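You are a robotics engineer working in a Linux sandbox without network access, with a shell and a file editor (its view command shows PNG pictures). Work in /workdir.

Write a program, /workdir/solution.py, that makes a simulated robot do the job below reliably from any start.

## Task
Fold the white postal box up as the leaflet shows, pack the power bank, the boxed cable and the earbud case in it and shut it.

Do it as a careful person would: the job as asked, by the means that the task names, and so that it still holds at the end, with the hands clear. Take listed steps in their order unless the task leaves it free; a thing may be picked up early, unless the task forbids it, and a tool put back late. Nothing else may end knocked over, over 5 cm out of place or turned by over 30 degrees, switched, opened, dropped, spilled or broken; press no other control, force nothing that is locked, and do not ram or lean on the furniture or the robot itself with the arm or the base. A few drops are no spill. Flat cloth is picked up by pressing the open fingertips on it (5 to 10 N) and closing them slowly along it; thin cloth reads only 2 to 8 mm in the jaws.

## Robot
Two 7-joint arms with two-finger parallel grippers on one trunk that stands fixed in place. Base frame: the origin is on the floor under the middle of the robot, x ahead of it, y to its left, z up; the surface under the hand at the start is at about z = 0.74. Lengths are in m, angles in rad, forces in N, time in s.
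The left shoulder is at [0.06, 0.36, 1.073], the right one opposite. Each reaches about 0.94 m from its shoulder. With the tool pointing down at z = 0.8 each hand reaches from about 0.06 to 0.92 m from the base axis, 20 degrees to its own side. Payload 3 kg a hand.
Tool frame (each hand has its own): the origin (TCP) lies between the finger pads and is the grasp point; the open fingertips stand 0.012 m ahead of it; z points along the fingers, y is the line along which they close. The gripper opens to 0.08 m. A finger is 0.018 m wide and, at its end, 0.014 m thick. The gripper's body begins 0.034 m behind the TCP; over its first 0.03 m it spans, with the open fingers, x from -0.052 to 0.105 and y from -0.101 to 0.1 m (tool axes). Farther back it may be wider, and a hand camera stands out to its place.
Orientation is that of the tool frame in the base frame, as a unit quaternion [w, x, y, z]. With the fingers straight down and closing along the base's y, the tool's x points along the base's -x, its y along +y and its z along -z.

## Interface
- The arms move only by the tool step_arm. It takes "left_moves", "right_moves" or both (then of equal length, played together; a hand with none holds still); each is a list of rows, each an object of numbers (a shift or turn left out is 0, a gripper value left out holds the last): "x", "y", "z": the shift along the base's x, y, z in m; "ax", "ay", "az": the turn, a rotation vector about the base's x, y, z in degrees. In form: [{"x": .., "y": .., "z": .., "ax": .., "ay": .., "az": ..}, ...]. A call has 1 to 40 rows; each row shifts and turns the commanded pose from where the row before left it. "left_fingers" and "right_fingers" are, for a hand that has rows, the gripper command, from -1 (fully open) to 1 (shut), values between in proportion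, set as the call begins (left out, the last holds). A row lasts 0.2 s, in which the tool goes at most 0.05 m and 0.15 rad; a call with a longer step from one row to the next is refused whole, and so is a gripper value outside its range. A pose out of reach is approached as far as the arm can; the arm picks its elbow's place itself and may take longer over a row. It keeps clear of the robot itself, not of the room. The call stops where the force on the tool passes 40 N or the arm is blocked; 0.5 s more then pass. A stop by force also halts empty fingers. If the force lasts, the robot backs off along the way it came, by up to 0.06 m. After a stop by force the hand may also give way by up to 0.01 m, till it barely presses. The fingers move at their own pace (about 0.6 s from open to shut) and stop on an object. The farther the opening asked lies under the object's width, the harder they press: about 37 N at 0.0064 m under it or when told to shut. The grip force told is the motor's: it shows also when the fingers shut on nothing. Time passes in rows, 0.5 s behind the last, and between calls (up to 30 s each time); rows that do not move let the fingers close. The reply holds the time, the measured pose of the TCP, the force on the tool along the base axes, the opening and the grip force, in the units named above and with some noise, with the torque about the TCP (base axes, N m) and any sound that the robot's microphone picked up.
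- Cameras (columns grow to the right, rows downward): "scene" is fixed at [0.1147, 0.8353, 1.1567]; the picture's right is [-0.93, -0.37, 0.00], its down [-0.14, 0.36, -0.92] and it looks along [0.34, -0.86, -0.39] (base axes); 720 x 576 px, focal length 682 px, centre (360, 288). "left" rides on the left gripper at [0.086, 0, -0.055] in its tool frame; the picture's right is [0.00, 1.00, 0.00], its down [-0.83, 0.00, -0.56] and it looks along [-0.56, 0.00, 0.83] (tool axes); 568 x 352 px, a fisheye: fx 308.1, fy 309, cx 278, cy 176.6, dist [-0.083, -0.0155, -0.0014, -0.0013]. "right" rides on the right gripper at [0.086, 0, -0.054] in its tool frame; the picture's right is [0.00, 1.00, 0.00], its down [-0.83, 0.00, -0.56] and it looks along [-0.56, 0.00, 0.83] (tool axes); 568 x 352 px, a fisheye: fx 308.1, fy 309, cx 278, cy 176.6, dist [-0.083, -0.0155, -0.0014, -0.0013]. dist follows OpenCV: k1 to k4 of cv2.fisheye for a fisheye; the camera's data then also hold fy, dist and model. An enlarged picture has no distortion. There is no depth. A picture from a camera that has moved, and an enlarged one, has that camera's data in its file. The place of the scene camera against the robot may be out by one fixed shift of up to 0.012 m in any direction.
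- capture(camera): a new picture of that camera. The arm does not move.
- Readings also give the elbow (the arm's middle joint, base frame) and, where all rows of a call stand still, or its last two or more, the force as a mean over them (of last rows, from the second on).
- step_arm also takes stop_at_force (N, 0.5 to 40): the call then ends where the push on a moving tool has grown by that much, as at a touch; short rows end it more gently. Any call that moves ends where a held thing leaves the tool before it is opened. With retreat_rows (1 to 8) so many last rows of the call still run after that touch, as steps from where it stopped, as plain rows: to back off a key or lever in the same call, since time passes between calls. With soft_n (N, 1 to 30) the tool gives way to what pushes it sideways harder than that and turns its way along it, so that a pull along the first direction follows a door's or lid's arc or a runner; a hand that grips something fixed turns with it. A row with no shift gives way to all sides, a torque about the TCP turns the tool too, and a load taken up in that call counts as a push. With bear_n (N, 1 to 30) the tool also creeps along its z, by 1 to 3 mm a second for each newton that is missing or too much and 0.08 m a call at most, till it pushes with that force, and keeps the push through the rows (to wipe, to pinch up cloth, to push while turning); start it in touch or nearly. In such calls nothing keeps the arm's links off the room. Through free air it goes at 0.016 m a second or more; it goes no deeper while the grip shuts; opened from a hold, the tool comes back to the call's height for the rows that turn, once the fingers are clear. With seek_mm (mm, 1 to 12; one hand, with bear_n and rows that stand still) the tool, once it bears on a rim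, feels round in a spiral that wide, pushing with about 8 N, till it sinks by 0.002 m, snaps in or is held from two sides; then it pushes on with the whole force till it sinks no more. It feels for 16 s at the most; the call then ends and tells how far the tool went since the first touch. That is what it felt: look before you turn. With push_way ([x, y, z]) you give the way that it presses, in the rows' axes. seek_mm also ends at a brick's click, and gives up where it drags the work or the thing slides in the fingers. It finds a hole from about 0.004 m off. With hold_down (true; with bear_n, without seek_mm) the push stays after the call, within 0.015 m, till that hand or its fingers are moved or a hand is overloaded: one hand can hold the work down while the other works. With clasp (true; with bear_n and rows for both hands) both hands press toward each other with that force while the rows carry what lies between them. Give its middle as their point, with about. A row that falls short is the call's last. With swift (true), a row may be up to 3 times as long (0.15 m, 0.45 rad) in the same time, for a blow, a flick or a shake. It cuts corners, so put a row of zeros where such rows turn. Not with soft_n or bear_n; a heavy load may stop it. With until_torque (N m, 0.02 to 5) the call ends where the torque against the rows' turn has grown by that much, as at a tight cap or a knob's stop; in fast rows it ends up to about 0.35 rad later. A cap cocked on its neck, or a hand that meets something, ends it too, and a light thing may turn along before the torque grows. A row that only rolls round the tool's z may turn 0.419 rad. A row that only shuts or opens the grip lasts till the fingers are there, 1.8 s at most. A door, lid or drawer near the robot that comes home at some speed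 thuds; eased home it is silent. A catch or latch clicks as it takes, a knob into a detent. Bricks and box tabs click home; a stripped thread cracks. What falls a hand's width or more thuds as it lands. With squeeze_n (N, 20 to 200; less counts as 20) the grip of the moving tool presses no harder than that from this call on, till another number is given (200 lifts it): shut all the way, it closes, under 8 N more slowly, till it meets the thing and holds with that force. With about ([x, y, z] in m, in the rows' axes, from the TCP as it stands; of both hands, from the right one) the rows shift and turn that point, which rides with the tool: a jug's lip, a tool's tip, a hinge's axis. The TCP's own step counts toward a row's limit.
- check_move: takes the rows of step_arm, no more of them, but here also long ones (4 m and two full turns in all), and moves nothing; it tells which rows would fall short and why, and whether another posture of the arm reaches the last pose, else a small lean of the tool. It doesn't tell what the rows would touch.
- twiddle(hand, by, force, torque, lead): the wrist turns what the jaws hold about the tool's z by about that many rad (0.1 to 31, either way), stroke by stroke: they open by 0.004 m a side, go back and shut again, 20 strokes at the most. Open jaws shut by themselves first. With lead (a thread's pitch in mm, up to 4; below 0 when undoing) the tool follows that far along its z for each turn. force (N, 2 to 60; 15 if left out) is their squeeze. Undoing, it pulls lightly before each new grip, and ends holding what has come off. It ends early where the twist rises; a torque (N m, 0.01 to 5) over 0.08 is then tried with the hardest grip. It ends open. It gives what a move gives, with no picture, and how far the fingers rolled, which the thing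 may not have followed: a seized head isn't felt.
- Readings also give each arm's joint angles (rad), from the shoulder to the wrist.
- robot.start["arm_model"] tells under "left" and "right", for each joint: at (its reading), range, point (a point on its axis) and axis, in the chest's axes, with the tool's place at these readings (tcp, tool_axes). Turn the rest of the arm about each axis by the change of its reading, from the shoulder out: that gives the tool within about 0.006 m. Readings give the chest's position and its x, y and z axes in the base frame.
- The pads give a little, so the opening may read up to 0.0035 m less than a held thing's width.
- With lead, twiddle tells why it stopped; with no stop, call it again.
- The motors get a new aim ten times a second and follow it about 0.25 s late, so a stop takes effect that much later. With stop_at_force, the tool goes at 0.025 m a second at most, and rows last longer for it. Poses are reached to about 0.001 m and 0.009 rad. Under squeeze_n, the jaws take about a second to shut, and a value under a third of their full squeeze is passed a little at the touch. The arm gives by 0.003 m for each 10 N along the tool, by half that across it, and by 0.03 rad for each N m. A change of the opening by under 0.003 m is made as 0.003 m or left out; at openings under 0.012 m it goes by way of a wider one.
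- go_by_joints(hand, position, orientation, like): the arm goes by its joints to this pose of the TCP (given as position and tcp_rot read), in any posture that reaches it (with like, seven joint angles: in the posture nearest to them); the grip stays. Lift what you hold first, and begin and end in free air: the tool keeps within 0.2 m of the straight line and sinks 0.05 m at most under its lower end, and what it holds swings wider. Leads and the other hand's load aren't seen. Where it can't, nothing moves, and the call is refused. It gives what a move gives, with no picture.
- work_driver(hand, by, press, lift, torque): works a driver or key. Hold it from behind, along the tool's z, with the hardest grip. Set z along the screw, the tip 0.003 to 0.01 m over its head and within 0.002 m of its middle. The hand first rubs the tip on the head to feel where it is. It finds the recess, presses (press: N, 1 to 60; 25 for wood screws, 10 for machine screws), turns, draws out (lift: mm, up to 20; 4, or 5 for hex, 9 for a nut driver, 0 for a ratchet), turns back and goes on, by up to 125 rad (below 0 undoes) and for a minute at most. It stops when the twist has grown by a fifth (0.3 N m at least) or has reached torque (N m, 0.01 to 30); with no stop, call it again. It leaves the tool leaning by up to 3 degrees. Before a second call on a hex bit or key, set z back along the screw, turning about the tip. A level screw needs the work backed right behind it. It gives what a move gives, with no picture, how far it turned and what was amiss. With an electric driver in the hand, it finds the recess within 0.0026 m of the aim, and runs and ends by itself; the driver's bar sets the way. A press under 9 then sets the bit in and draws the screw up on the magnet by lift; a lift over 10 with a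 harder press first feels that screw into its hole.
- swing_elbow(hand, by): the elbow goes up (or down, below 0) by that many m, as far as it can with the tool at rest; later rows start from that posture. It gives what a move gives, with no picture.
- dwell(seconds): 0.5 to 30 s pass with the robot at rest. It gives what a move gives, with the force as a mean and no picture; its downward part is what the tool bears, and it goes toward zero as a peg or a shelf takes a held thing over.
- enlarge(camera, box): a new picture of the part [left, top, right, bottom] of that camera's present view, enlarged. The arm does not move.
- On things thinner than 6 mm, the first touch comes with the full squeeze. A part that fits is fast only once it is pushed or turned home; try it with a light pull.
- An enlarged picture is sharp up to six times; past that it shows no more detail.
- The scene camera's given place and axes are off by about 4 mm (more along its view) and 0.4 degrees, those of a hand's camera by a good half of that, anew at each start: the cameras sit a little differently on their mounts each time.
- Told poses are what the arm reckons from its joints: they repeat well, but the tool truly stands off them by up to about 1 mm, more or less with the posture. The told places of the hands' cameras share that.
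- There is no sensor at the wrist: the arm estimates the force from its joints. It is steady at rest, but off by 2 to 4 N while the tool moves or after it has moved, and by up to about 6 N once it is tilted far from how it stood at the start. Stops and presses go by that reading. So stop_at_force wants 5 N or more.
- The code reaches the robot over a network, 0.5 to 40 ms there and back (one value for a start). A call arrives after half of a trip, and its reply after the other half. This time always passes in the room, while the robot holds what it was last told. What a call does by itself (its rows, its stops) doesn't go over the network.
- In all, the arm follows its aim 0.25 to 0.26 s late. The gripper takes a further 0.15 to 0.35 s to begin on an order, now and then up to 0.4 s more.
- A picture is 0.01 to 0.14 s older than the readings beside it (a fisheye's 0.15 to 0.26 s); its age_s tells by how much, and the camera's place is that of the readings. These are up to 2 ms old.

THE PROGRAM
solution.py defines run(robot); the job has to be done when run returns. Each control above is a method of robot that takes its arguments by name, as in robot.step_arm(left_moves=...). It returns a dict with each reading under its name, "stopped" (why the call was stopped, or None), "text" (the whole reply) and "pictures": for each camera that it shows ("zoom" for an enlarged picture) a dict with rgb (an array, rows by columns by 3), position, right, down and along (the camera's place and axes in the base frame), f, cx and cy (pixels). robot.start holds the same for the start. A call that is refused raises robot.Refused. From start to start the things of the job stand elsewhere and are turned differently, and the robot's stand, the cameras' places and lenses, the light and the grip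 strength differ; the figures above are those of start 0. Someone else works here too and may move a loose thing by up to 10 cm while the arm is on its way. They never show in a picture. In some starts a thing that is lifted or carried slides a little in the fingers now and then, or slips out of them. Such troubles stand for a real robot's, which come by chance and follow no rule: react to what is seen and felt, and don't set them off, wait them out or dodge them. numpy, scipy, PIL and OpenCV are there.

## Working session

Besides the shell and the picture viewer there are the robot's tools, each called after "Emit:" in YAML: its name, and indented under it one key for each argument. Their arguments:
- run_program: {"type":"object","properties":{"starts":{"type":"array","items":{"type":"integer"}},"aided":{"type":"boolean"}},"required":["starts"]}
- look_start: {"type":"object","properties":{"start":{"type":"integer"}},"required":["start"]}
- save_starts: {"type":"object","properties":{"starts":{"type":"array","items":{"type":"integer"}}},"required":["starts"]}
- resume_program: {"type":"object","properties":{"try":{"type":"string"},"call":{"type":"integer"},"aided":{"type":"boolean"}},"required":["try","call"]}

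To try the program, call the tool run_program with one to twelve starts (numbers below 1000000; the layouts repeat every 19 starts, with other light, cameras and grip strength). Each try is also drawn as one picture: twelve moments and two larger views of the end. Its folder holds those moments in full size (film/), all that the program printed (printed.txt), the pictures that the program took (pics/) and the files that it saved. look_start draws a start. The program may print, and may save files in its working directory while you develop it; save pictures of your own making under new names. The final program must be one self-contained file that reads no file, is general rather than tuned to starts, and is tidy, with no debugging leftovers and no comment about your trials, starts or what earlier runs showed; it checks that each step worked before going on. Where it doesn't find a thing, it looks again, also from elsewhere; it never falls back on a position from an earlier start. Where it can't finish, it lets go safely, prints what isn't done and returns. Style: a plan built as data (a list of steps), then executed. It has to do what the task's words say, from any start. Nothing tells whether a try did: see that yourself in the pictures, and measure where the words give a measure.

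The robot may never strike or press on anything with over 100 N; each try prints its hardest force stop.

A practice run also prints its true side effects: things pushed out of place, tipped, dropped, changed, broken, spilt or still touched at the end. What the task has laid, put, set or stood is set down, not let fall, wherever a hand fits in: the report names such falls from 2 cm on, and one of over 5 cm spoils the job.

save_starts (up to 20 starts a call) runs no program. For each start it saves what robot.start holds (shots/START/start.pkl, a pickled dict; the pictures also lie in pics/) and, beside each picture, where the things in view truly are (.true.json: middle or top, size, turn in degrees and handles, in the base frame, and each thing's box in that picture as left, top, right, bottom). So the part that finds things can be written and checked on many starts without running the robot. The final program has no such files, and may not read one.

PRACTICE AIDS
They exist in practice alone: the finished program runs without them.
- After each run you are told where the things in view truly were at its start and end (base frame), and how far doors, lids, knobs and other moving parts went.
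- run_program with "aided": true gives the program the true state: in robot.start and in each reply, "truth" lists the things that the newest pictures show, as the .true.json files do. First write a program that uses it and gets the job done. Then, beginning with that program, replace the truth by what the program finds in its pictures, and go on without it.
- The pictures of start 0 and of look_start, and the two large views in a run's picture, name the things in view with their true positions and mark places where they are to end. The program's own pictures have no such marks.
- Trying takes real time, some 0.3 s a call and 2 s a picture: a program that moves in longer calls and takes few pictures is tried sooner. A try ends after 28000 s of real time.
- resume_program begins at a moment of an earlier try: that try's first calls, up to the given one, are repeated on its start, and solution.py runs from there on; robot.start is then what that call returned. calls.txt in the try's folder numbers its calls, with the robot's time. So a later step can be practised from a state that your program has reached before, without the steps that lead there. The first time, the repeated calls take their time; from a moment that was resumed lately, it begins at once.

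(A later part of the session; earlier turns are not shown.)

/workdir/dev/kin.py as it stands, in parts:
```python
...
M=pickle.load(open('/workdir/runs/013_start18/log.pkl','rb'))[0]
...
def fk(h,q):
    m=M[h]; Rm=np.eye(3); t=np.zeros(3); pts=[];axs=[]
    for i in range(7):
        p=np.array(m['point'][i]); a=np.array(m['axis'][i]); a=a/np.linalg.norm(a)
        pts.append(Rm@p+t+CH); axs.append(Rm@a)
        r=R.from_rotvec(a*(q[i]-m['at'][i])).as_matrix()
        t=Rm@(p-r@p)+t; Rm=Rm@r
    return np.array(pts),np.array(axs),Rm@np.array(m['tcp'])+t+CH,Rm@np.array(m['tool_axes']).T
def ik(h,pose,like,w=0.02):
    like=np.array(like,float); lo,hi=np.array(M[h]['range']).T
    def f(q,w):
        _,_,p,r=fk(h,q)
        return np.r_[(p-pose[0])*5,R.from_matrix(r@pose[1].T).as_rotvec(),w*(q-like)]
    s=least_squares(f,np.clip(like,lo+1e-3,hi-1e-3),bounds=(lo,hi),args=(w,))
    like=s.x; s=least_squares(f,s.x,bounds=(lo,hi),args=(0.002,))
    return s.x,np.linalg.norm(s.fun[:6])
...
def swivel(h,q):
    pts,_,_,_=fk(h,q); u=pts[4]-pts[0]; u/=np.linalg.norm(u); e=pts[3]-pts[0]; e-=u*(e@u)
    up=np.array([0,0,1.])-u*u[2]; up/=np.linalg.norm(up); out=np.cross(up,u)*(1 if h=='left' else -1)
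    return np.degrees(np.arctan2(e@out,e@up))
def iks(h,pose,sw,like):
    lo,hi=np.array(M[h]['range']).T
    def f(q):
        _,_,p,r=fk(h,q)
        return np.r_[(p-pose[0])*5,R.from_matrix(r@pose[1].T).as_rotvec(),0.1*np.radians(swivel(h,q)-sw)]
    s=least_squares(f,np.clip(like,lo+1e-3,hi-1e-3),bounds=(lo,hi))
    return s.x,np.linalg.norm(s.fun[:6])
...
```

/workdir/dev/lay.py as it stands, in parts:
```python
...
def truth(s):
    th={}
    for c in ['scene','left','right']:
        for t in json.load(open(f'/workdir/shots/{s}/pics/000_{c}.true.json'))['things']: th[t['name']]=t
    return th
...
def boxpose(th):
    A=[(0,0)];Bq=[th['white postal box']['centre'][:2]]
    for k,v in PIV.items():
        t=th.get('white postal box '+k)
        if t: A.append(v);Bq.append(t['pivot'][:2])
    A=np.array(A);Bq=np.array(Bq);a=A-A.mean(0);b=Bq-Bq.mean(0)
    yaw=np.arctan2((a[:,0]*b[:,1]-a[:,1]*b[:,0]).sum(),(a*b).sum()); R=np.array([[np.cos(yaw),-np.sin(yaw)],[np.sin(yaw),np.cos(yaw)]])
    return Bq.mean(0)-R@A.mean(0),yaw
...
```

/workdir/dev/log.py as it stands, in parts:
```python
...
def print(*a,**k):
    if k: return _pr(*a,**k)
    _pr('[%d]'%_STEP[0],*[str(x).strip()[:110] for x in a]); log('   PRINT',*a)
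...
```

```bash
cd /workdir && cat dev/eyes.py; cat dev/dbg.py dev/log.py; cat mk.sh mkd.sh res.sh lg.sh
```

```text
# ---------------------------------------------------------------- the things, in mm

HALF = 1.4          # half the card's thickness; the creases lie this high over the table
ITEMS = {"earbud case": (56, 44), "power bank": (98, 46), "boxed cable": (92, 44)}
ITEM_HEIGHT = 21
TINTS = {           # log(red / blue) and log(red / green), less those of the table
    "table": (0, 0), "card": (-0.44, -0.21),
    "earbud case": (-0.87, -0.06), "power bank": (0.3, 0.55), "boxed cable": (-1.1, -0.82),
}


def dotted(corners, gap=5):
    """Points all round a polygon, about `gap` apart."""
    ends = np.array(corners, float)
    return np.concatenate([a + (b - a) * t[:, None] for a, b in zip(ends, np.roll(ends, -1, 0))
                           for t in [np.linspace(0, 1, int(np.linalg.norm(b - a) / gap) + 1, endpoint=False)]])


def cut_blank():
    """For each panel: the panel it hangs on, a point of its crease, the way out from there, its rim."""
    panels = {}
    for name, parent, crease, half in (
            ("floor", None, 1, [(101.6, -76.6), (101.6, 76.6)]),
            ("front wall", "floor", -76.6, [(102, -121.6), (102, -76.6)]),
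            ("wall top", "front wall", -121.6, [(97, -128.5), (97, -121.6)]),
            ("inner wall", "wall top", -128.5, [(39, -172), (39, -175), (72, -175), (72, -172), (96, -172), (96, -128.5)]),
            ("back wall", "floor", 76.6, [(101, 76.6), (101, 121.6)]),
            ("lid", "back wall", 121.6, [(97, 121.6), (97, 264.6)]),
            ("lid flap", "lid", 264.6, [(92, 264.6), (81.5, 301.5)])):
        panels[name] = parent, (0, crease), (0, np.sign(crease)), dotted(half + [(-x, y) for x, y in half[::-1]])
    for side, word in SIDES.items():
        for name, parent, crease, corners in (
                ("side", "floor", (101.6, 0), [(101.6, -73.1), (146.5, -73.1), (146.5, 73.1), (101.6, 73.1)]),
                ("front ear", word + "side", (0, -73.1), [(104.5, -73.1), (104.5, -133), (136, -133), (145, -114), (145, -73.1)]),
                ("back ear", word + "side", (0, 73.1), [(104.5, 73.1), (145, 73.1), (145, 108), (136, 126), (104.5, 126)]),
                ("wing", "lid", (97, 0), [(97, 126), (108, 131), (120, 143), (134, 168), (134, 244), (97, 258)])):
            crease = np.multiply(crease, (side, 1))
            panels[word + name] = parent, crease, np.sign(crease), dotted(np.multiply(corners, (side, 1))[::side])
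    return panels


SIDES = {1: "far ", -1: "near "}
PANELS = cut_blank()
PLACE = {"x": 0.01, "y": 0.01, "yaw": 3}
MOUNTS = {hand: ["%s camera %d" % (hand, i) for i in range(6)] for hand in HANDS}


def placed(state):
    return Frame(state["x"], state["y"], state["yaw"])


def folded(state):
    """Each panel's rim and normal in the base frame, with the box placed and folded as `state` says."""
    box = placed(state)
    moves, faces = {None: (box.axes, 1000 * box.origin + [0, 0, HALF])}, {}
    for name, (parent, crease, out, rim) in PANELS.items():
        rot, shift = moves[parent]
        fold = cv2.Rodrigues(np.radians(state.get(name, 0)) * np.array([out[1], -out[0], 0.0]))[0]
        rot, shift = moves[name] = rot @ fold, shift + rot @ ((np.eye(3) - fold)[:, :2] @ crease)
        faces[name] = (rim @ rot[:, :2].T + shift) / 1000, rot[:, 2]
    return faces


def hanging_on(name):
    """The panel and all those that turn with it."""
    return [name] + [n for child, panel in PANELS.items() if panel[0] == name for n in hanging_on(child)]


# ---------------------------------------------------------------- seeing

Place = namedtuple("Place", "middle angle doubt")
CELL = 0.0025
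WEIGHTS = (1, 0.03, -0.06)
GRID = np.stack(np.meshgrid(np.arange(0.1, 1.1, CELL), np.arange(-0.9, 0.9, CELL), indexing="ij"), -1)


def sample(image, pixels):
    pixels = pixels.astype(np.float32)
    return cv2.remap(image, pixels[..., 0], pixels[..., 1], cv2.INTER_LINEAR)


def block(pose, *spans):
    """Points that fill a block, given by its spans in mm along the axes of a tool at `pose`."""
    return pose[0] + np.stack(np.meshgrid(*(np.linspace(*span, 7) for span in spans)), -1).reshape(-1, 3) @ pose[1].T / 1000


def cells(points):
    """Column and row in GRID of points of the base frame."""
    return np.round((np.asarray(points)[..., :2] - GRID[0, 0])[..., ::-1] / CELL).astype(np.int32)


class Picture:
    """A picture of a hand's camera, with its pixels sorted by their tint."""

    def __init__(self, hand, shot, state, hidden):
        """`hidden` lists clouds of points behind which nothing can be seen."""
        self.hand, self.shot = hand, shot
        rgb = shot["rgb"].astype(np.float32)
        self.blue = cv2.GaussianBlur(rgb[..., 2], (0, 0), 0.7)
        level = np.log(cv2.GaussianBlur(rgb, (0, 0), 0.9) + 4)
        tint, lit = level[..., :1] - level[..., :0:-1], level.max(-1) > np.log(32)
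        cover = np.zeros(lit.shape, np.uint8)
        for cloud in hidden:
            ahead = cloud[(cloud - shot["position"]) @ shot["along"] > 0.01]
            if len(ahead):
                cv2.fillConvexPoly(cover, cv2.convexHull(np.int32(self.project(state, ahead))), 1)
        lit &= cover == 0
        warm = lit & (tint[..., 0] > 0.36) & (np.abs(tint[..., 1] - 0.45 * tint[..., 0]) < 0.1)
        tint = tint - (np.median(tint[warm], 0) if warm.any() else (0.55, 0.25))
        off = np.array([np.hypot(tint[..., 0] - a, 1.5 * (tint[..., 1] - b)) for a, b in TINTS.values()])
        self.shows = {name: np.float32(lit & (off.argmin(0) == i) & (off[i] < (0.6 if name in ITEMS else 0.35))) for i, name in enumerate(TINTS)}

    def camera(self, state):
        """The camera's place and axes, corrected for how it sits on its mount."""
        axes = np.array([self.shot[key] for key in ("right", "down", "along")], float)
        error = np.array([state[key] for key in MOUNTS[self.hand]])
        return self.shot["position"] + error[:3] @ axes / 1000, cv2.Rodrigues(np.radians(error[3:]))[0] @ axes

    def project(self, state, points):
        (place, axes), shot = self.camera(state), self.shot
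        seen = (points - place) @ axes.T
        off = np.linalg.norm(seen[..., :2], axis=-1, keepdims=True) + 1e-9
        angle = np.arctan2(off, seen[..., 2:])
        near = np.minimum(angle, 1.15)
        radius = angle * np.polyval([*shot["dist"][::-1], 1], near ** 2)
        return seen[..., :2] / off * radius * (shot["f"], shot["fy"]) + (shot["cx"], shot["cy"])

    def from_above(self, state, name, height, grid=GRID):
        """Where on a level plane, `height` mm over the table, the picture shows that tint."""
        points = np.dstack([grid, np.full(grid.shape[:2], TABLE_Z + height / 1000)])
        return sample(self.shows[name], self.project(state, points)) > 0.5

    def standing(self, state, name, floor, grid):
        """Where that item stands on a level plane: its top shows there, and the table or the card doesn't show at its foot."""
        top, foot = floor + ITEM_HEIGHT - 3, floor + 7
        return self.from_above(state, name, top, grid) & ~self.from_above(state, "table", foot, grid) & ~self.from_above(state, "card", foot, grid)

    def rims(self, state, faces):
        """The rim, in pixels, of each panel's face toward the camera."""
        place = self.camera(state)[0]
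        rims = [rim + np.sign((place - rim[0]) @ normal) * HALF / 1000 * normal for rim, normal in faces.values()]
        return np.split(self.project(state, np.concatenate(rims)), np.cumsum([len(rim) for rim in rims])[:-1])

    def outline(self, state):
        """All rim points, the way out of their panel, that panel's name, and which lie on the box's outline."""
        rims = self.rims(state, folded(state))
        cover, ways = np.zeros(self.blue.shape, np.float32), []
        for rim in rims:
            cv2.fillPoly(cover, [np.int32(8 * rim)], 1, shift=3)
            way = (np.roll(rim, -1, 0) - np.roll(rim, 1, 0))[:, ::-1] * (1, -1) * np.sign(cv2.contourArea(np.float32(rim), True))
            ways.append(way / (np.linalg.norm(way, axis=1, keepdims=True) + 1e-9))
        points, ways, names = np.concatenate(rims), np.concatenate(ways), np.repeat(list(PANELS), list(map(len, rims)))
        return points, ways, names, sample(cover, points[:, None] + ways[:, None] * [[2.5], [6]]).max(1) < 0.2

    def edges(self, state, reach, panels):
        """For points on the outline: their numbers, the nearby edge from card to table, and the way out."""
        points, ways, names, outer = self.outline(state)
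        along = np.arange(-reach - 3, reach + 3.1, 0.5)
        across = points[:, None] + ways[:, None] * along[:, None]
        card, table, blue = (sample(image, across) for image in (self.shows["card"], self.shows["table"], self.blue))
        drop = (blue[:, 5:-7] - blue[:, 7:-5]) * (card[:, :-12] > 0.5) * (table[:, 12:] > 0.5)
        best = (drop * (1 - 0.3 * np.abs(along[6:-6]) / reach)).argmax(1)
        weight = np.maximum(drop, 0) ** 2 * (np.abs(np.arange(drop.shape[1]) - best[:, None]) <= 2)
        found = np.flatnonzero(outer & np.isin(names, panels) & (weight.max(1) > 25))
        offset = weight[found] @ along[6:-6] / weight[found].sum(1)
        return found, points[found] + ways[found] * offset[:, None], ways[found]

    def agreement(self, state, panels=tuple(PANELS)):
        """How many points of these panels' rims lie on an edge of the card, and how many pixels of their faces on card
        and on bare table. The outside of a wall is lit by the table and takes its tint, so that doesn't count against it."""
        faces, place = folded(state), self.camera(state)[0]
        cover, shaded = np.zeros((2, *self.blue.shape), np.uint8)
        for pixels, (name, (rim, normal)) in zip(self.rims(state, faces), faces.items()):
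            if name in panels:
                outside = normal @ (place - rim[0]) < 0 and normal[2] > -0.5
                cv2.fillPoly(shaded if outside else cover, [np.int32(8 * pixels)], 1, shift=3)
        points, ways, names, _ = self.outline(state)
        across = (points[:, None] + ways[:, None] * [[-2], [2]])[np.isin(names, panels)]
        card, table, blue = (sample(image, across) for image in (self.shows["card"], self.shows["table"], self.blue))
        step = np.clip(4 * np.abs(np.log((blue[:, 0] + 1) / (blue[:, 1] + 1))), 0, 1)
        return np.array([card[:, 0] @ (0.6 * table[:, 1] + 0.4 * step),
                         self.shows["card"][cover + shaded > 0].sum(), self.shows["table"][cover > shaded].sum()])


def fitted(state, pictures, leeway, reaches=(8, 4, 2), panels=tuple(PANELS)):
    """The state that lays the box's outline best on the pictures; `leeway` tells how far each number may be off."""
    def changed(by):
        return {**state, **{key: state[key] + step * size for (key, size), step in zip(leeway.items(), by)}}

    def misfit(by):
        trial = changed(by)
        faces = folded(trial)
        return np.concatenate([0.7 * by] + [((np.concatenate(picture.rims(trial, faces))[found] - edge) * way).sum(1)
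                                            for picture, (found, edge, way) in zip(pictures, edges)])

    by = np.zeros(len(leeway))
    for reach in reaches:
        edges = [picture.edges(changed(by), reach, panels) for picture in pictures]
        by = least_squares(misfit, by, loss="cauchy", f_scale=reach / 3, max_nfev=8).x
    return changed(by)


def find_box(state, pictures, yaws):
    """The state with the box moved to where its footprint matches the pictures best."""
    table = np.any([picture.from_above(state, "table", 2) for picture in pictures], 0)
    card = np.any([picture.from_above(state, "card", 2) for picture in pictures], 0)
    seen, best = np.float32(np.where(table, -1, card))[::2, ::2], (-np.inf, state)
    for yaw in yaws:
        shape = np.zeros((140, 140), np.float32)
        for rim, _ in folded({**state, "x": 0, "y": 0, "yaw": yaw}).values():
            cv2.fillPoly(shape, [np.int32(np.round(rim[:, 1::-1] / (2 * CELL) + 70))], 1)
        template = 2 * shape - cv2.dilate(shape, np.ones((9, 9)))
        scores = cv2.filter2D(seen, -1, template, borderType=cv2.BORDER_CONSTANT)
        if scores.max() > best[0]:
            x, y = GRID[::2, ::2][np.unravel_index(scores.argmax(), scores.shape)]
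            best = scores.max(), {**state, "x": x, "y": y, "yaw": yaw}
    return best[1]


def find_item(state, picture, name, within):
    """The item's middle, the direction of its length, and by how many mm its size is off; None if it isn't in view."""
    def largest_patch(grid, allowed):
        patch = np.uint8(picture.standing(state, name, 0, grid) & allowed)
        _, labels, stats, _ = cv2.connectedComponentsWithStats(cv2.morphologyEx(patch, cv2.MORPH_CLOSE, np.ones((5, 5))))
        return grid[labels == 1 + stats[1:, 4].argmax()] if len(stats) > 1 else None

    rough = largest_patch(GRID, within)
    if rough is None:
        return None
    grid = rough.mean(0) + np.stack(np.meshgrid(*[np.arange(-0.08, 0.08, 0.0006)] * 2, indexing="ij"), -1)
    column, row = np.moveaxis(np.clip(cells(grid), 0, np.array(within.shape[::-1]) - 1), -1, 0)
    patch = largest_patch(grid, within[row, column])
    if patch is None:
        return None
    middle, size, angle = cv2.minAreaRect(np.float32(1000 * patch))
    doubt = np.abs(np.sort(size)[::-1] - ITEMS[name]).max()
    return Place(np.array(middle) / 1000, (angle + 90 * (size[1] > size[0])) % 180, doubt) if doubt < 25 else None


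def sticking_out(state, picture, name, pose):
    """How far the item in the jaws of a tool at `pose` reaches toward the camera, in mm."""
    along = np.arange(0, 85)
    line = (pose[0] + along[:, None] / 1000 * pose[1][:, 0])[None, :, :2]
    return (along * picture.standing(state, name, 1000 * (pose[0][2] - TABLE_Z) - TIP - 6, line)).max()


def measured(state, pictures, moved, leeway):
    """The state brought up to date with the pictures; `moved` gives, for panels that were moved, the angles to try.
    Two panels are tried together, more of them one after the other."""
    loose = {panel for name in moved for panel in hanging_on(name)}
    if leeway:
        state = fitted(state, pictures, leeway, (20, 8, 3), [name for name in PANELS if name not in loose])
    groups = [list(moved)] if len(moved) == 2 else [[name] for name in moved]
    for number, names in enumerate(groups):
        later = {panel for (name,) in groups[number + 1:] for panel in hanging_on(name)}
        panels = [panel for panel in PANELS if panel not in later]
        trials = ({**state, **dict(zip(names, angles))} for angles in product(*(range(*moved[name], 2 * len(names)) for name in names)))
        state = max(trials, key=lambda trial: sum(picture.agreement(trial, panels) for picture in pictures) @ WEIGHTS)
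    return fitted(state, pictures, {**leeway, **dict.fromkeys(moved, 4)}, (4, 2))

# ---- debugging helpers
HIDE=[]
np.set_printoptions(precision=1, suppress=True, linewidth=200)
PIV={'inner wall':(0,-.1285),'wall top':(0,-.1216),'front wall':(0,-.0766),'right front ear':(.1247,-.0731),'left front ear':(-.1247,-.0731),'right lid wing':(.097,.1933),'left lid wing':(-.097,.1933),'right back ear':(.1247,.0731),'left back ear':(-.1247,.0731),'right side':(.1016,0),'left side':(-.1016,0),'lid':(0,.1216),'lid flap':(0,.2646),'back wall':(0,.0766)}
def true_frame(th):
    A=[(0,0)];Bq=[th['white postal box']['centre'][:2]]
    for k,v in PIV.items():
        t=th.get('white postal box '+k)
        if t and t['pivot'][2]<0.7435: A.append(v);Bq.append(t['pivot'][:2])
    if len(A)<4: return Frame(*Bq[0],th['white postal box']['yaw'])
    A=np.array(A);Bq=np.array(Bq);a=A-A.mean(0);b=Bq-Bq.mean(0)
    yaw=np.degrees(np.arctan2((a[:,0]*b[:,1]-a[:,1]*b[:,0]).sum(),(a*b).sum()))
    return Frame(*(Bq.mean(0)-turn('z',yaw)[:2,:2]@A.mean(0)),yaw)
def peek(job,tag='',cams=('scene',)):
    T={}
    for c in cams:
        if c=='zoom':
            sc=job.robot.start['pictures']['scene'] if 'scene' in job.robot.start.get('pictures',{}) else job.robot.capture(camera='scene')['pictures']['scene']
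            d=job.box.world([0,20,30])-sc['position']; z=d@sc['along']; u,v=sc['cx']+sc['f']*(d@sc['right'])/z, sc['cy']+sc['f']*(d@sc['down'])/z; w=sc['f']*0.2/z
            r=job.robot.enlarge(camera='scene',box=[max(0,int(u-w)),max(0,int(v-w*.8)),min(720,int(u+w)),min(576,int(v+w*.8))])
        else: r=job.robot.capture(camera=c)
        for t in r.get('truth',[]): T[t['name']]=t
    bx=T.get('white postal box')
    ab=lambda k:''.join(w[0] if i<len(k.split())-1 else w[:4] for i,w in enumerate(k.split()))
    print('  ##',tag,'t=%.0f'%job.arms.last['clock'],bx and (job.box.local(bx['centre']),bx['yaw'],bx['tilt']),' '.join('%s=%.0f'%(ab(k[17:]),t['now']) for k,t in T.items() if 'now' in t and abs(t['now'])>1 and not any(w in k for w in HIDE)))
    return T
def tell(job,hand,tag=''):
    a=job.arms; tip=lambda p:job.box.local(p[0]+p[1][:,2]*0.012)
    print('   ',tag,hand[0],tip(a.pose(hand)),'err',tip(a.pose(hand))-tip(a.aim[hand]),'F',a.force(hand)@job.box.axes,'o=%.1f'%a.opening(hand),*[(k,v) for k,v in a.last.items() if 'sound' in k or 'hear' in k or 'micro' in k])
def resync(job,hands=HANDS,dz=0.03):
    a=job.arms; a.last=job.robot.step_arm(**{h+'_moves':[{'z':dz/3}]*3+[{}]*2 for h in hands})
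    a.aim.update({h:a.pose(h) for h in hands})
def swiv(job):
    o=[]
    for h in HANDS:
        sg=1 if h=='left' else -1; sh=np.array([.06,.36*sg,1.073]); p,r=job.arms.pose(h); u=p-0.21*r[:,2]-sh; u/=np.linalg.norm(u)
        e=np.array(job.arms.last[h+'_elbow'])-sh; up=np.array([0,0,1.])-u*u[2]; up/=np.linalg.norm(up)
        o.append(round(float(np.degrees(np.arctan2(e@np.cross(up,u)*sg,e@up)))))
    return o
def pad(job,hand,flap,tag=''):
    a=job.arms; p0,r0=flap.pose(0,0); c=r0.T@(flap.box.world((*flap.hinge,0))-p0)
    def at(p):
        q=flap.box.local(p[0]+p[1]@c); return np.array([(q[:2]-flap.hinge)@flap.out,q[2]])
    f=a.force(hand)@flap.box.axes; z=a.pose(hand)[1][:,2]@flap.box.axes
    print('   ',tag,'pad',at(a.pose(hand)),'cmd',at(a.aim[hand]),'tilt %.1f'%-np.degrees(np.arcsin(z[:2]@flap.out)),'F',np.array([f[:2]@flap.out,f[2]]),swiv(job))


# ---- debugging wrapper
import pickle as _pk
CFG=dict(first=0,last=99,truth=False,state=None)
_STEP=[0]; _OUT=[]; _pr=print
def print(*a,**k):
    if k: return _pr(*a,**k)
    _pr('[%d]'%_STEP[0],*[str(x).strip()[:110] for x in a]); log('   PRINT',*a)
_LOG=open('log.txt','w'); _REC=[]
def _name(k,m):
    k=k[17:]
    for w,s in (('right ',1),('left ',-1)):
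        if k.startswith(w): return SIDES[s*m]+k[len(w):].replace('lid wing','wing')
    return k
def _short(k): return ''.join(w[0] for w in k.split()[:-1])+k.split()[-1][:4]
def log(*a): print(*a,file=_LOG,flush=True)
class Spy:
    def __init__(s,robot):
        s.r=robot; s.start=robot.start; s.Refused=robot.Refused; s.n=CFG.get('call',0); s.T={}; s.job=None; s.fresh={}
    def __getattr__(s,k):
        def f(**kw):
            try: r=getattr(s.r,k)(**kw); s.n+=1
            except s.Refused as e: print('REFUSED',k,e); raise
            if k in('capture','enlarge'):
                for t in r.get('truth',[]): s.T[t['name']]=t; s.fresh[t['name']]=t
                if kw['camera']!='scene': s.pic=(s.n,kw['camera']); _REC.append(('pic',s.n,kw['camera'],r.get('truth'),{h:s.job.arms.pose(h) for h in HANDS}))
            else:
                s.fresh={}; b=s.job.box; o=[]
                for h in HANDS:
                    w,x,y,z=r[h+'_tcp_rot']; R=Rotation.from_quat([x,y,z,w]).as_matrix(); F=np.array(r[h+'_force'])@b.axes
                    if h+'_moves' in kw or kw.get('hand')==h or abs(F).max()>6:
                        o.append('%s%s %s F%s o%.0f'%('*'*(h+'_moves' in kw or kw.get('hand')==h),'L' if h==b.lid_hand else 'W',b.local(np.array(r[h+'_position'])+R[:,2]*.012),np.round(F).astype(int),1000*r[h+'_opening']))
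                log('%d t%.0f'%(s.n,r['clock']),k[:4],*o,r['stopped'] or '',r.get('heard',''),'j6 %.1f %.1f'%(r['left_joint angles'][5],r['right_joint angles'][5]))
                if r.get('heard'): print('    heard',r['heard'])
            return r
        return f
def true_state(j):
    T=j.robot.fresh
    if not T: return None
    if sum('postal box ' in k for k in T)<14 or 'white postal box' not in T: j.robot.capture(camera='scene')
    st={}
    if 'white postal box' in T:
        b=true_frame(T); st={'x':b.x,'y':b.y,'yaw':b.yaw}
    st.update({_name(k,j.box.mirror):t['now'] for k,t in T.items() if 'now' in t})
    return st
def compare(j,tag,before,moved=()):
    pic=j.robot.pic; tr=true_state(j); st=j.state
    if tr is None: _OUT.extend('%s=%.0f'%(_short(k),st[k]) for k in moved); return
    _REC.append(('look',*pic,moved,before,dict(st),tr)); _pk.dump(_REC,open('rec.pkl','wb'))
    e=np.array([*j.box.local([tr['x'],tr['y'],0])[:2]*-1,(st['yaw']-tr['yaw']+180)%360-180]) if 'x' in tr else None
    s=' '.join('%s=%.0f/%.0f'%(_short(k),st[k],tr[k]) for k in PANELS if k in tr and (k in moved or abs(st[k]-tr[k])>5))+''.join(' %s=%.0f/?'%(_short(k),st[k]) for k in moved if k not in tr)
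    if tag[0]=='M' or e is None or abs(e[:2]).max()>3.5 or abs(e[2])>0.8: print(tag,pic[0],e,s)
    elif moved: _OUT.append(' '.join('%s=%.0f/%s'%(_short(k),st[k],'%.0f'%tr[k] if k in tr else '?') for k in moved if k==list(moved)[0] or 'ear' not in k.split()))
    log('   LOOK',pic,e,s,'| x %.4f y %.4f yaw %.2f'%(st['x'],st['y'],st['yaw']))
    if CFG['truth']: st.update(tr)
_bel=Job.believe
def believe(j,guess,pictures):
    before=dict(guess); moved=dict(j.unsure); ok=False
    try: _bel(j,guess,pictures); ok=True
    finally:
        compare(j,('look' if ok else 'MISFIT')+(' x%d'%len(pictures))*(len(pictures)>1),before,moved); log('   AGREE',sum(p.agreement(j.state) for p in pictures)/len(pictures))
Job.believe=believe
_so=sticking_out
def sticking_out(*a):
    r=_so(*a); log('   STICK',r); return r
_fi=find_item
def find_item(state,picture,name,within,*a):
    r=_fi(state,picture,name,within,*a); t=_SPY.fresh.get(name)
    if r and t: log('   ITEM',name,1000*(r.middle-t['centre'][:2]),'%.0f doubt %.1f'%((r.angle-t['yaw']+90)%180-90,r.doubt))
    return r
def _save(job,n):
    _pk.dump({**{k:v for k,v in job.__dict__.items() if k not in('robot','arms')},'items':{k:tuple(v) for k,v in job.items.items()},'aim':job.arms.aim,'call':job.robot.n},open('st%d.pkl'%n,'wb'))
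def run(robot):
    global _SPY
    _SPY=spy=Spy(robot); job=spy.job=Job(spy)
    if CFG['state']:
        import base64,zlib; d=_pk.loads(zlib.decompress(base64.b64decode(CFG['state'])))
        job.arms.aim=d.pop('aim'); spy.n=d.pop('call'); job.__dict__.update(d); job.items={k:Place(*v) for k,v in job.items.items()}
    for number,(title,move,*arguments) in enumerate(PLAN):
        if not CFG['first']<=number<=CFG['last']: continue
        _STEP[0]=number; log('=====',number,title,'call',spy.n)
        _save(job,number)
        if not carry_out(job,getattr(Job,move.__name__),arguments):
            with suppress(Failed,robot.Refused): job.let_go()
            _pr(*_OUT); print('NOT DONE'); return
    _pr(*_OUT); print('END call',spy.n,'t=%.0f'%job.arms.last['clock'])
    _save(job,CFG['last']+1)
#!/bin/bash
cd /workdir; cat "$@" > solution.py; python3 -m py_compile solution.py
#!/bin/bash
# usage: mkd.sh "python dict args for CFG" [extra files]
cd /workdir; c="$1"; shift; cat dev/core.py dev/eyes.py dev/fold.py dev/dbg.py dev/log.py "$@" > solution.py; echo "CFG.update($c)" >> solution.py; python3 -m py_compile solution.py
#!/bin/bash
# usage: res.sh RUN STEP "cfg" [extra]  -> builds solution.py resuming at plan step STEP of that run; prints the call
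cd /workdir; d=runs/$1; [ -d $d ] || d=$(ls -d runs/$1* | tail -1); st=$2; c="$3"; shift 3; ./mkd.sh "first=$st,$c" "$@"
python3 - $d/st$st.pkl <<'P'
import sys,base64,zlib,pickle
b=open(sys.argv[1],'rb').read(); open('solution.py','a').write("CFG['state']=%r\n"%base64.b64encode(zlib.compress(b)).decode()); print(sys.argv[1],'call',pickle.loads(b)['call'])
P
#!/bin/bash
# usage: lg.sh RUN from to : log lines of plan steps from..to
d=/workdir/runs/$1; [ -d $d ] || d=$(ls -d /workdir/runs/$1* | tail -1); awk -v a=$2 -v b=${3:-$2} '/^=====/{on=($2>=a&&$2<=b)} on' $d/log.txt | sed -e 's/  */ /g; s/\[ /[/g; s/ step / /' | cut -c1-${W:-170}
```

```bash
cd /workdir && ./lg.sh 089_start9 0 1 | head -70; cat dev/kin.py | head -60; cat dev/lay.py
```

```text
===== 0 find the things call 0
1 t1 *L [596.6 253.6 350.6] F[0 1 2] o80 *W [635.6 -172.7 350.2] F[1 1 0] o80 j6 1.2 1.2
2 t3 *L [470.1 200.2 390. ] F[-1 1 2] o80 *W [469.8 -200.3 390.2] F[1 1 0] o80 j6 1.2 1.2
5 t4 *L [410.4 199.9 390.1] F[0 2 0] o80 *W [410.6 -200.3 390.4] F[1 0 0] o80 j6 1.6 1.6
8 t8 go_b *L [450.3 200.1 230. ] F[-2 -1 1] o80 j6 1.3 1.6
9 t12 go_b *W [449.9 -200.1 229.6] F[1 0 0] o80 j6 1.3 1.3
10 t13 dwel j6 1.3 1.3
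 LOOK (12, 'right') [-1.6 0.7 0.1] | x 0.3706 y 0.0282 yaw -6.32
 AGREE [316.7 34646.8 88.7]
 ITEM earbud case [-1.1 3.3] 3 doubt 2.5
 ITEM earbud case [-1. 0.5] 0 doubt 1.9
 ITEM earbud case [13.7 -5.3] -89 doubt 24.5
 ITEM earbud case [0.8 -0.3] 0 doubt 1.6
 ITEM power bank [-2.1 -0.7] -1 doubt 4.2
 ITEM power bank [-2.3 -4.2] 1 doubt 10.6
 ITEM power bank [-2.3 0.9] 0 doubt 4.9
 ITEM power bank [-4.1 -1.4] 0 doubt 13.5
 ITEM boxed cable [-2. 5.4] 2 doubt 2.9
 ITEM boxed cable [-1.4 1.3] 1 doubt 0.5
 ITEM boxed cable [-1.7 0.9] 2 doubt 9.6
 ITEM boxed cable [0.1 -0.4] 1 doubt 1.2
===== 1 make room for the blank call 13
14 t21 *L [-43.9 298.5 229.9] F[0 1 1] o80 j6 1.5 1.3
15 t22 *W [28.9 -356.5 229.6] F[2 3 0] o80 j6 1.5 1.5
16 t27 go_b *W [28.7 -357.3 229.7] F[2 -1 0] o80 j6 1.5 0.9
17 t29 *W [27.7 -276.7 149.9] F[-1 0 0] o80 j6 1.5 0.5
 ITEM boxed cable [-1. -0.4] 1 doubt 2.6
19 t31 *W [28.8 -278.9 60. ] F[1 0 2] o80 j6 1.5 0.2
 ITEM boxed cable [-1.1 -0.5] 0 doubt 3.7
21 t32 *W [28.8 -278.9 60. ] F[1 0 2] o66 j6 1.5 0.2
22 t35 *W [28.7 -279.3 5.8] F[0 0 1] o66 j6 1.5 -0.0
23 t37 *W [28.8 -279.3 5.9] F[0 0 1] o43 j6 1.5 -0.0
24 t38 dwel j6 1.5 -0.0
25 t42 *W [191.5 -387.2 35.9] F[1 0 -1] o43 j6 1.5 0.3
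26 t44 *W [191.7 -386.7 5.9] F[0 1 1] o43 stopped in row 7 (right hand): the force on the tool changed by as much as was asked; the commanded pose now lies on the row's l
27 t45 *W [191.7 -386.6 5.9] F[0 1 1] o51 j6 1.5 0.2
28 t47 *W [190.9 -386.8 79.5] F[2 0 -1] o51 j6 1.5 0.4
29 t48 *W [191.3 -387.1 130.5] F[0 0 -1] o80 j6 1.5 0.5
 ITEM boxed cable [-2.2 1.5] 0 doubt 1.6
31 t49 *W [190.8 -386.7 170.6] F[0 0 0] o80 j6 1.5 0.6
32 t50 *W [28.5 -357.2 169.3] F[2 0 0] o80 j6 1.5 0.6
33 t52 *L [-44.7 298.5 229.9] F[-1 0 2] o80 j6 1.5 0.6
34 t53 *W [28.8 -357.1 169.5] F[2 0 0] o80 j6 1.5 0.6
35 t54 go_b *W [29.6 -357.5 170.2] F[1 0 0] o80 j6 1.5 0.7
36 t57 *W [-70.9 -257.9 154. ] F[1 1 0] o80 j6 1.5 1.7
 PRINT the arm stopped: row 6 (row 6: joint 2, 4 at its end (1 is at the shoulder); short by 0.023 m and 0.0 rad)
37 t58 *L [-44.5 298.8 230. ] F[0 1 2] o80 j6 1.5 1.7
38 t58 *W [-71. -257.9 154. ] F[1 1 0] o80 j6 1.5 1.7
39 t60 *L [63. 250.7 169.4] F[1 0 2] o80 j6 1.3 1.7
40 t60 go_b *L [62.6 250.9 169.5] F[2 0 2] o80 j6 1.3 1.7
41 t62 *W [112.7 -202.3 170.6] F[-1 0 0] o80 j6 1.3 1.5
42 t66 go_b *W [112.3 -202.3 170.1] F[1 -1 0] o80 j6 1.3 0.8
43 t67 *L [62.1 250.6 351.1] F[-1 -1 1] o80 *W [111.9 -202.6 350.5] F[1 0 -1] o80 j6 1.6 1.3
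44 t70 *L [74. 231.1 389.5] F[-1 2 -1] o80 *W [129.4 -265.2 389.8] F[1 1 -1] o80 j6 1.4 1.3
47 t72 *L [14.1 224.7 389.9] F[0 0 0] o80 *W [69.3 -271.7 389.7] F[2 1 -1] o80 j6 1.7 1.7
 ITEM earbud case [-3.8 6.3] -3 doubt 3.1
 ITEM earbud case [-1.1 0.7] -1 doubt 2.0
 ITEM power bank [-2.5 -0.4] -0 doubt 3.6
 ITEM power bank [-7. -0.1] -6 doubt 22.8
 ITEM power bank [-4.6 2.5] -0 doubt 4.2
 ITEM power bank [-4.2 -2.8] 3 doubt 15.0
 ITEM boxed cable [-1.9 7.1] 1 doubt 6.1
 ITEM boxed cable [-0.3 1.2] 0 doubt 1.0
 ITEM boxed cable [-7.8 13.8] 1 doubt 4.9
 ITEM boxed cable [-2.1 2.4] 0 doubt 1.0
 LOOK (49, 'right') [-2.4 1.3 0.1] | x 0.3698 y 0.0289 yaw -6.29
 AGREE [304.3 25883.5 166.5]
51 t76 *L [58.1 247.8 171.6] F[-2 0 2] o80 j6 1.2 1.7
52 t78 go_b *L [63.2 249.1 170.1] F[-1 0 3] o80 j6 1.1 1.7
53 t80 *W [107.6 -203.4 170.7] F[1 0 0] o80 j6 1.1 1.1
import pickle,numpy as np
from scipy.spatial.transform import Rotation as R
from scipy.optimize import least_squares
M=pickle.load(open('/workdir/runs/013_start18/log.pkl','rb'))[0]
CH=np.array([0,0,1.073])
def fk(h,q):
    m=M[h]; Rm=np.eye(3); t=np.zeros(3); pts=[];axs=[]
    for i in range(7):
        p=np.array(m['point'][i]); a=np.array(m['axis'][i]); a=a/np.linalg.norm(a)
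        pts.append(Rm@p+t+CH); axs.append(Rm@a)
        r=R.from_rotvec(a*(q[i]-m['at'][i])).as_matrix()
        t=Rm@(p-r@p)+t; Rm=Rm@r
    return np.array(pts),np.array(axs),Rm@np.array(m['tcp'])+t+CH,Rm@np.array(m['tool_axes']).T
def ik(h,pose,like,w=0.02):
    like=np.array(like,float); lo,hi=np.array(M[h]['range']).T
    def f(q,w):
        _,_,p,r=fk(h,q)
        return np.r_[(p-pose[0])*5,R.from_matrix(r@pose[1].T).as_rotvec(),w*(q-like)]
    s=least_squares(f,np.clip(like,lo+1e-3,hi-1e-3),bounds=(lo,hi),args=(w,))
    like=s.x; s=least_squares(f,s.x,bounds=(lo,hi),args=(0.002,))
    return s.x,np.linalg.norm(s.fun[:6])
def seg(a,b,c,d):
    s=np.linspace(0,1,25)[:,None]; P=a+(b-a)*s; Q=c+(d-c)*s
    return np.linalg.norm(P[:,None]-Q[None],axis=2).min()
def segs(h,q):
    pts,axs,p,r=fk(h,q); z=r[:,2]
    top=p-0.207*z
    return dict(fore=(pts[3],pts[4]),w6=(pts[4]-0.03*axs[5],pts[4]+0.03*axs[5]),l7=(top-0.03*z,p-0.11*z),hand=(p-0.065*z-0.07*r[:,1],p-0.065*z+0.07*r[:,1]))
def dists(ql,qr):
    A=segs('left',ql);B=segs('right',qr)
    return {(a,b):seg(*A[a],*B[b]) for a in A for b in B}
if __name__=='__main__':
    np.set_printoptions(precision=3,suppress=True,linewidth=200)
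    log=pickle.load(open('/workdir/runs/013_start18/log.pkl','rb'))[1]
    for i,l in enumerate(log):
        if 'left' not in l['goal'] and len(l['goal']['right']) and l['goal']['right'][-1][0][1]>l['aim0']['right'][0][1]:
            d=dists(l['q']['left'],l['q']['right']); k=sorted(d,key=d.get)[:4]
            print(i,'guard' if any('reach' in e for e in l['extra']) else 'force','%2.0f'%np.linalg.norm(l['F']['right']),[(a+'-'+b,int(1000*d[a,b])) for a,b in k])
    q,e=ik('right',(np.array([.55,-.03,.76]),np.diag([-1.,1,-1])),[.5,.5,0,2,0,.7,0]);print(q,e)
    d=dists([0.778,0.532,0.056,2.3,-0.087,0.309,-0.592],[0.897,0.597,-0.361,2.201,1.276,0.574,-2.189]);print([(a+'-'+b,int(1000*d[a,b])) for a,b in sorted(d,key=d.get)[:4]])
def swivel(h,q):
    pts,_,_,_=fk(h,q); u=pts[4]-pts[0]; u/=np.linalg.norm(u); e=pts[3]-pts[0]; e-=u*(e@u)
    up=np.array([0,0,1.])-u*u[2]; up/=np.linalg.norm(up); out=np.cross(up,u)*(1 if h=='left' else -1)
    return np.degrees(np.arctan2(e@out,e@up))
def iks(h,pose,sw,like):
    lo,hi=np.array(M[h]['range']).T
    def f(q):
        _,_,p,r=fk(h,q)
        return np.r_[(p-pose[0])*5,R.from_matrix(r@pose[1].T).as_rotvec(),0.1*np.radians(swivel(h,q)-sw)]
    s=least_squares(f,np.clip(like,lo+1e-3,hi-1e-3),bounds=(lo,hi))
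    return s.x,np.linalg.norm(s.fun[:6])
RAD=dict(hand=42,l7=53,w6=55,fore=60)
def margin(ql,qr):
    d=dists(ql,qr); m={k:1000*v-RAD[k[0]]-RAD[k[1]] for k,v in d.items()}; k=min(m,key=m.get); return m[k],k
import json,pickle,numpy as np
def truth(s):
    th={}
    for c in ['scene','left','right']:
        for t in json.load(open(f'/workdir/shots/{s}/pics/000_{c}.true.json'))['things']: th[t['name']]=t
    return th
PIV={'inner wall':(0,-.1285),'wall top':(0,-.1216),'front wall':(0,-.0766),'right front ear':(.1247,-.0731),'left front ear':(-.1247,-.0731),'right lid wing':(.097,.1933),'left lid wing':(-.097,.1933),'right back ear':(.1247,.0731),'left back ear':(-.1247,.0731),'right side':(.1016,0),'left side':(-.1016,0),'lid':(0,.1216),'lid flap':(0,.2646),'back wall':(0,.0766)}
def boxpose(th):
    A=[(0,0)];Bq=[th['white postal box']['centre'][:2]]
    for k,v in PIV.items():
        t=th.get('white postal box '+k)
        if t: A.append(v);Bq.append(t['pivot'][:2])
    A=np.array(A);Bq=np.array(Bq);a=A-A.mean(0);b=Bq-Bq.mean(0)
    yaw=np.arctan2((a[:,0]*b[:,1]-a[:,1]*b[:,0]).sum(),(a*b).sum()); R=np.array([[np.cos(yaw),-np.sin(yaw)],[np.sin(yaw),np.cos(yaw)]])
    return Bq.mean(0)-R@A.mean(0),yaw
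def start(s): return pickle.load(open(f'/workdir/shots/{s}/start.pkl','rb'))
```

```bash
cd /workdir && ls shots | tr '\n' ' '; cat > /tmp/a.py <<'E'
import sys; sys.path.insert(0,'/workdir/dev')
from lay import *
import os
for s in range(19):
    d=[x for x in os.listdir('/workdir/shots') if x.isdigit() and int(x)%19==s]
    o=[]
    for k in d[:1]:
        th=truth(k); p,y=boxpose(th)
        o.append('box %.3f %.3f %4.0f'%(*p,np.degrees(y)))
        for n in ('earbud case','power bank','boxed cable'):
            if n in th:
                c=th[n]['centre']; o.append('%s %.3f %6.3f y%4.0f r%.2f'%(n[:3],c[0],c[1],th[n]['yaw'],np.hypot(c[0]-.06,abs(c[1])-.36)))
    print(s,d,' | '.join(o))
E
python3 /tmp/a.py
```

```text
0 1 10 11 12 13 14 15 16 17 18 2 3 4 5 6 7 8 9 0 ['0'] box 0.406 -0.054   -5 | ear 0.538 -0.275 y  25 r0.49 | pow 0.386  0.402 y  32 r0.33 | box 0.396 -0.313 y-123 r0.34
1 ['1'] box 0.493 0.019   -6 | ear 0.620 -0.185 y  48 r0.59 | pow 0.368  0.373 y -45 r0.31 | box 0.436 -0.239 y-109 r0.39
2 ['2'] box 0.521 -0.053    4 | ear 0.416 -0.316 y   2 r0.36 | pow 0.603  0.345 y  82 r0.54 | box 0.550 -0.329 y 144 r0.49
3 ['3'] box 0.712 0.056    6 | ear 0.697 -0.446 y  52 r0.64 | pow 0.613  0.446 y -58 r0.56 | box 0.597 -0.212 y  -9 r0.56
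4 ['4'] box 0.508 -0.058   -4 | ear 0.602 -0.356 y 168 r0.54 | pow 0.319  0.298 y-126 r0.27 | box 0.410 -0.375 y 168 r0.35
5 ['5'] box 0.451 0.046    2 | ear 0.457 -0.360 y-166 r0.40 | pow 0.500  0.490 y  94 r0.46 | box 0.575 -0.237 y  54 r0.53
6 ['6'] box 0.443 0.074 -156 | ear 0.526 -0.323 y-118 r0.47 | pow 0.431  0.498 y  36 r0.40 | box 0.379 -0.307 y-146 r0.32
7 ['7'] box 0.511 0.100  178 | ear 0.679 -0.266 y -43 r0.63 | pow 0.564  0.424 y-126 r0.51 | box 0.449 -0.300 y -57 r0.39
8 ['8'] box 0.392 -0.180    4 | ear 0.295 -0.456 y  16 r0.25 | pow 0.452  0.261 y 130 r0.40 | box 0.560 -0.390 y-164 r0.50
9 ['9'] box 0.372 0.027   -6 | ear 0.249 -0.221 y -21 r0.23 | pow 0.450  0.487 y 154 r0.41 | box 0.369 -0.252 y  57 r0.33
10 ['10'] box 0.578 -0.024 -180 | ear 0.571 -0.393 y -80 r0.51 | pow 0.414  0.298 y-154 r0.36 | box 0.432 -0.375 y  64 r0.37
11 ['11'] box 0.482 -0.078   15 | ear 0.481 -0.329 y  66 r0.42 | pow 0.629  0.319 y 156 r0.57 | box 0.615 -0.472 y  83 r0.57
12 ['12'] box 0.404 -0.067    4 | ear 0.521 -0.348 y  -4 r0.46 | pow 0.445  0.389 y   9 r0.39 | box 0.440 -0.433 y -31 r0.39
13 ['13'] box 0.534 0.122  170 | ear 0.755 -0.167 y 140 r0.72 | pow 0.437  0.363 y  92 r0.38 | box 0.593 -0.359 y-125 r0.53
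14 ['14'] box 0.479 -0.002   21 | ear 0.592 -0.249 y-175 r0.54 | pow 0.619  0.498 y-115 r0.58 | box 0.415 -0.268 y -88 r0.37
15 ['15'] box 0.544 -0.011    4 | ear 0.727 -0.167 y -80 r0.69 | pow 0.521  0.378 y-152 r0.46 | box 0.563 -0.350 y -99 r0.50
16 ['16'] box 0.589 -0.004   28 | ear 0.818 -0.350 y -12 r0.76 | pow 0.670  0.338 y  17 r0.61 | box 0.667 -0.265 y   6 r0.61
17 ['17'] box 0.624 0.084  177 | ear 0.524 -0.281 y  26 r0.47 | pow 0.559  0.386 y 111 r0.50 | box 0.490 -0.417 y -48 r0.43
18 ['18'] box 0.591 0.091 -179 | ear 0.545 -0.275 y 137 r0.49 | pow 0.639  0.380 y-163 r0.58 | box 0.703 -0.259 y 172 r0.65
```

```bash
cd /workdir && cat > /tmp/a.py <<'E'
import sys; sys.path.insert(0,'/workdir/dev')
from kin import *
np.set_printoptions(precision=2,suppress=True,linewidth=200)
print(np.array(M['right']['range']).T)
DOWN=np.diag([-1.,1,-1])
def pose(x,y,h,yaw): return np.array([x,y,.74+.012+h/1000]),R.from_euler('z',yaw,degrees=True).as_matrix()@DOWN
lo,hi=np.array(M['right']['range']).T
for (x,y) in ((.249,-.221),(.295,-.456),(.26,-.36),(.319,-.298)):
  for h in (170,100,60,6):
    o=[]
    for sw in (-60,-40,-20,0,20,40,60,80):
        best=None
        for like in ([0,-.3,0,2.6,0,.85,0],[-1,.65,1.35,2.5,-.85,.85,.97],[1,.65,-1.35,2.5,.85,.85,-.97]):
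            q,e=iks('right',pose(x,y,h,60),sw,like)
            if e<2e-3 and abs(swivel('right',q)-sw)<2:
                m=np.minimum(q-lo,hi-q); 
                if best is None or m.min()>best[0]: best=(m.min(),m.argmin()+1)
        o.append('%d:%s'%(sw,'--' if best is None else '%.2f(j%d)'%best))
    print(x,y,h,*o)
E
python3 /tmp/a.py; sed -n '/^36 /p' runs/089_start9/calls.txt | cut -c1-600
```

```text
[[-2.86 -1.73 -2.86  0.1  -2.86 -0.58 -3.65]
 [ 2.86  1.73  2.86  3.04  2.86  3.12  2.08]]
0.249 -0.221 170 -60:-- -40:-- -20:-- 0:-- 20:-- 40:-- 60:-- 80:--
0.249 -0.221 100 -60:-- -40:-- -20:-- 0:-- 20:-- 40:-- 60:-- 80:--
0.249 -0.221 60 -60:-- -40:-- -20:0.19(j6) 0:-- 20:0.19(j6) 40:-- 60:-- 80:--
0.249 -0.221 6 -60:0.06(j4) -40:0.09(j4) -20:0.12(j4) 0:0.20(j4) 20:0.12(j4) 40:0.09(j4) 60:0.06(j4) 80:0.03(j4)
0.295 -0.456 170 -60:-- -40:-- -20:-- 0:-- 20:-- 40:-- 60:-- 80:0.00(j4)
0.295 -0.456 100 -60:-- -40:-- -20:-- 0:-- 20:-- 40:-- 60:-- 80:--
0.295 -0.456 60 -60:0.02(j4) -40:0.02(j4) -20:0.00(j4) 0:-- 20:0.00(j4) 40:0.02(j4) 60:0.02(j4) 80:0.02(j4)
0.295 -0.456 6 -60:0.11(j4) -40:0.13(j4) -20:0.16(j4) 0:0.20(j4) 20:0.16(j4) 40:0.13(j4) 60:0.11(j4) 80:0.09(j4)
0.26 -0.36 170 -60:-- -40:-- -20:-- 0:-- 20:-- 40:-- 60:-- 80:--
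0.26 -0.36 100 -60:-- -40:-- -20:-- 0:-- 20:-- 40:-- 60:-- 80:--
0.26 -0.36 60 -60:-- -40:-- -20:0.05(j4) 0:-- 20:0.05(j4) 40:-- 60:-- 80:--
0.26 -0.36 6 -60:-- -40:0.01(j4) -20:0.05(j4) 0:0.20(j4) 20:0.05(j4) 40:0.01(j4) 60:-- 80:--
0.319 -0.298 170 -60:0.02(j4) -40:-- -20:-- 0:-- 20:-- 40:-- 60:0.02(j4) 80:0.04(j4)
0.319 -0.298 100 -60:0.02(j4) -40:0.00(j4) -20:-- 0:-- 20:-- 40:0.00(j4) 60:0.02(j4) 80:0.03(j4)
0.319 -0.298 60 -60:0.06(j4) -40:0.06(j4) -20:0.03(j4) 0:-- 20:0.03(j4) 40:0.06(j4) 60:0.06(j4) 80:0.05(j4)
0.319 -0.298 6 -60:0.14(j4) -40:0.16(j4) -20:0.21(j4) 0:0.20(j4) 20:0.21(j4) 40:0.16(j4) 60:0.14(j4) 80:0.12(j4)
36 56.7 s step_arm
```

```bash
cd /workdir && cat > /tmp/a.py <<'E'
import sys; sys.path.insert(0,'/workdir/dev')
from kin import *
np.set_printoptions(precision=2,suppress=True,linewidth=200)
DOWN=np.diag([-1.,1,-1])
def pose(x,y,h,yaw,lean=0): return np.array([x,y,.74+.012+h/1000]),R.from_euler('y',lean,degrees=True).as_matrix()@R.from_euler('z',yaw,degrees=True).as_matrix()@DOWN
lo,hi=np.array(M['right']['range']).T
pts,axs,p,r=fk('right',[0,-.3,0,2.6,0,.85,0]); print(pts,p)
for lean in (0,15):
 for h in (170,100,60,36,6):
    o=[]
    for rr in np.arange(.20,.35,.02):
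        q,e=ik('right',pose(.06+rr,-.36,h,60,lean),[0,-.3,0,2.6,0,.85,0],0.1)
        o.append('%.2f:%s'%(rr,'--' if e>2e-3 else '%.2f/%.1f/%.1f'%(q[3],q[4],q[5])))
    print(lean,h,*o)
E
python3 /tmp/a.py
```

```text
[[ 0.06 -0.36  1.07]
 [ 0.06 -0.36  1.07]
 [-0.03 -0.36  1.37]
 [ 0.05 -0.36  1.4 ]
 [ 0.39 -0.36  1.2 ]
 [ 0.39 -0.36  1.2 ]
 [ 0.47 -0.36  1.1 ]] [ 0.47 -0.36  1.  ]
0 170 0.20:-- 0.22:-- 0.24:-- 0.26:3.04/-1.1/1.3 0.28:3.04/-0.7/0.8 0.30:3.01/-0.2/0.6 0.32:2.95/-0.2/0.6 0.34:2.90/-0.1/0.6
0 100 0.20:-- 0.22:-- 0.24:-- 0.26:3.04/-1.4/1.0 0.28:3.04/-0.9/0.5 0.30:3.04/-0.1/0.3 0.32:2.98/-0.1/0.3 0.34:2.91/-0.0/0.3
0 60 0.20:-- 0.22:-- 0.24:-- 0.26:3.04/-1.1/0.3 0.28:3.04/-0.7/0.2 0.30:3.02/-0.0/0.1 0.32:2.96/-0.0/0.2 0.34:2.90/-0.0/0.2
0 36 0.20:3.03/-1.8/-0.0 0.22:3.04/-1.5/0.0 0.24:3.04/-1.3/0.0 0.26:3.04/-0.9/0.0 0.28:3.03/-0.5/0.0 0.30:2.98/-0.4/0.0 0.32:2.93/-0.3/0.1 0.34:2.87/-0.3/0.1
0 6 0.20:-- 0.22:3.04/-1.1/-0.5 0.24:3.04/-0.9/-0.3 0.26:3.04/-0.6/-0.2 0.28:2.99/-0.5/-0.1 0.30:2.93/-0.5/-0.1 0.32:2.88/-0.5/-0.0 0.34:2.82/-0.5/0.0
15 170 0.20:3.04/-1.0/1.6 0.22:3.04/-0.6/1.2 0.24:3.01/-0.1/1.0 0.26:2.95/-0.1/1.0 0.28:2.89/-0.1/0.9 0.30:2.84/-0.1/0.9 0.32:2.77/-0.0/0.9 0.34:2.71/-0.0/0.9
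15 100 0.20:3.04/-1.5/1.9 0.22:3.04/-1.0/1.0 0.24:3.04/-0.4/0.7 0.26:2.99/-0.1/0.6 0.28:2.93/-0.0/0.7 0.30:2.86/-0.0/0.7 0.32:2.80/-0.0/0.7 0.34:2.74/-0.0/0.7
15 60 0.20:3.04/-1.4/1.2 0.22:3.04/-0.9/0.6 0.24:3.04/-0.1/0.5 0.26:2.98/-0.0/0.5 0.28:2.92/-0.0/0.5 0.30:2.86/-0.0/0.5 0.32:2.79/-0.0/0.5 0.34:2.73/-0.0/0.6
15 36 0.20:3.04/-1.2/0.7 0.22:3.04/-0.7/0.4 0.24:3.02/-0.0/0.3 0.26:2.96/-0.0/0.4 0.28:2.90/-0.0/0.4 0.30:2.84/-0.0/0.4 0.32:2.78/-0.1/0.5 0.34:2.72/-0.1/0.5
15 6 0.20:3.04/-0.9/0.2 0.22:3.04/-0.3/0.2 0.24:2.98/-0.2/0.2 0.26:2.93/-0.2/0.3 0.28:2.87/-0.2/0.3 0.30:2.81/-0.2/0.3 0.32:2.76/-0.2/0.4 0.34:2.69/-0.2/0.4
```

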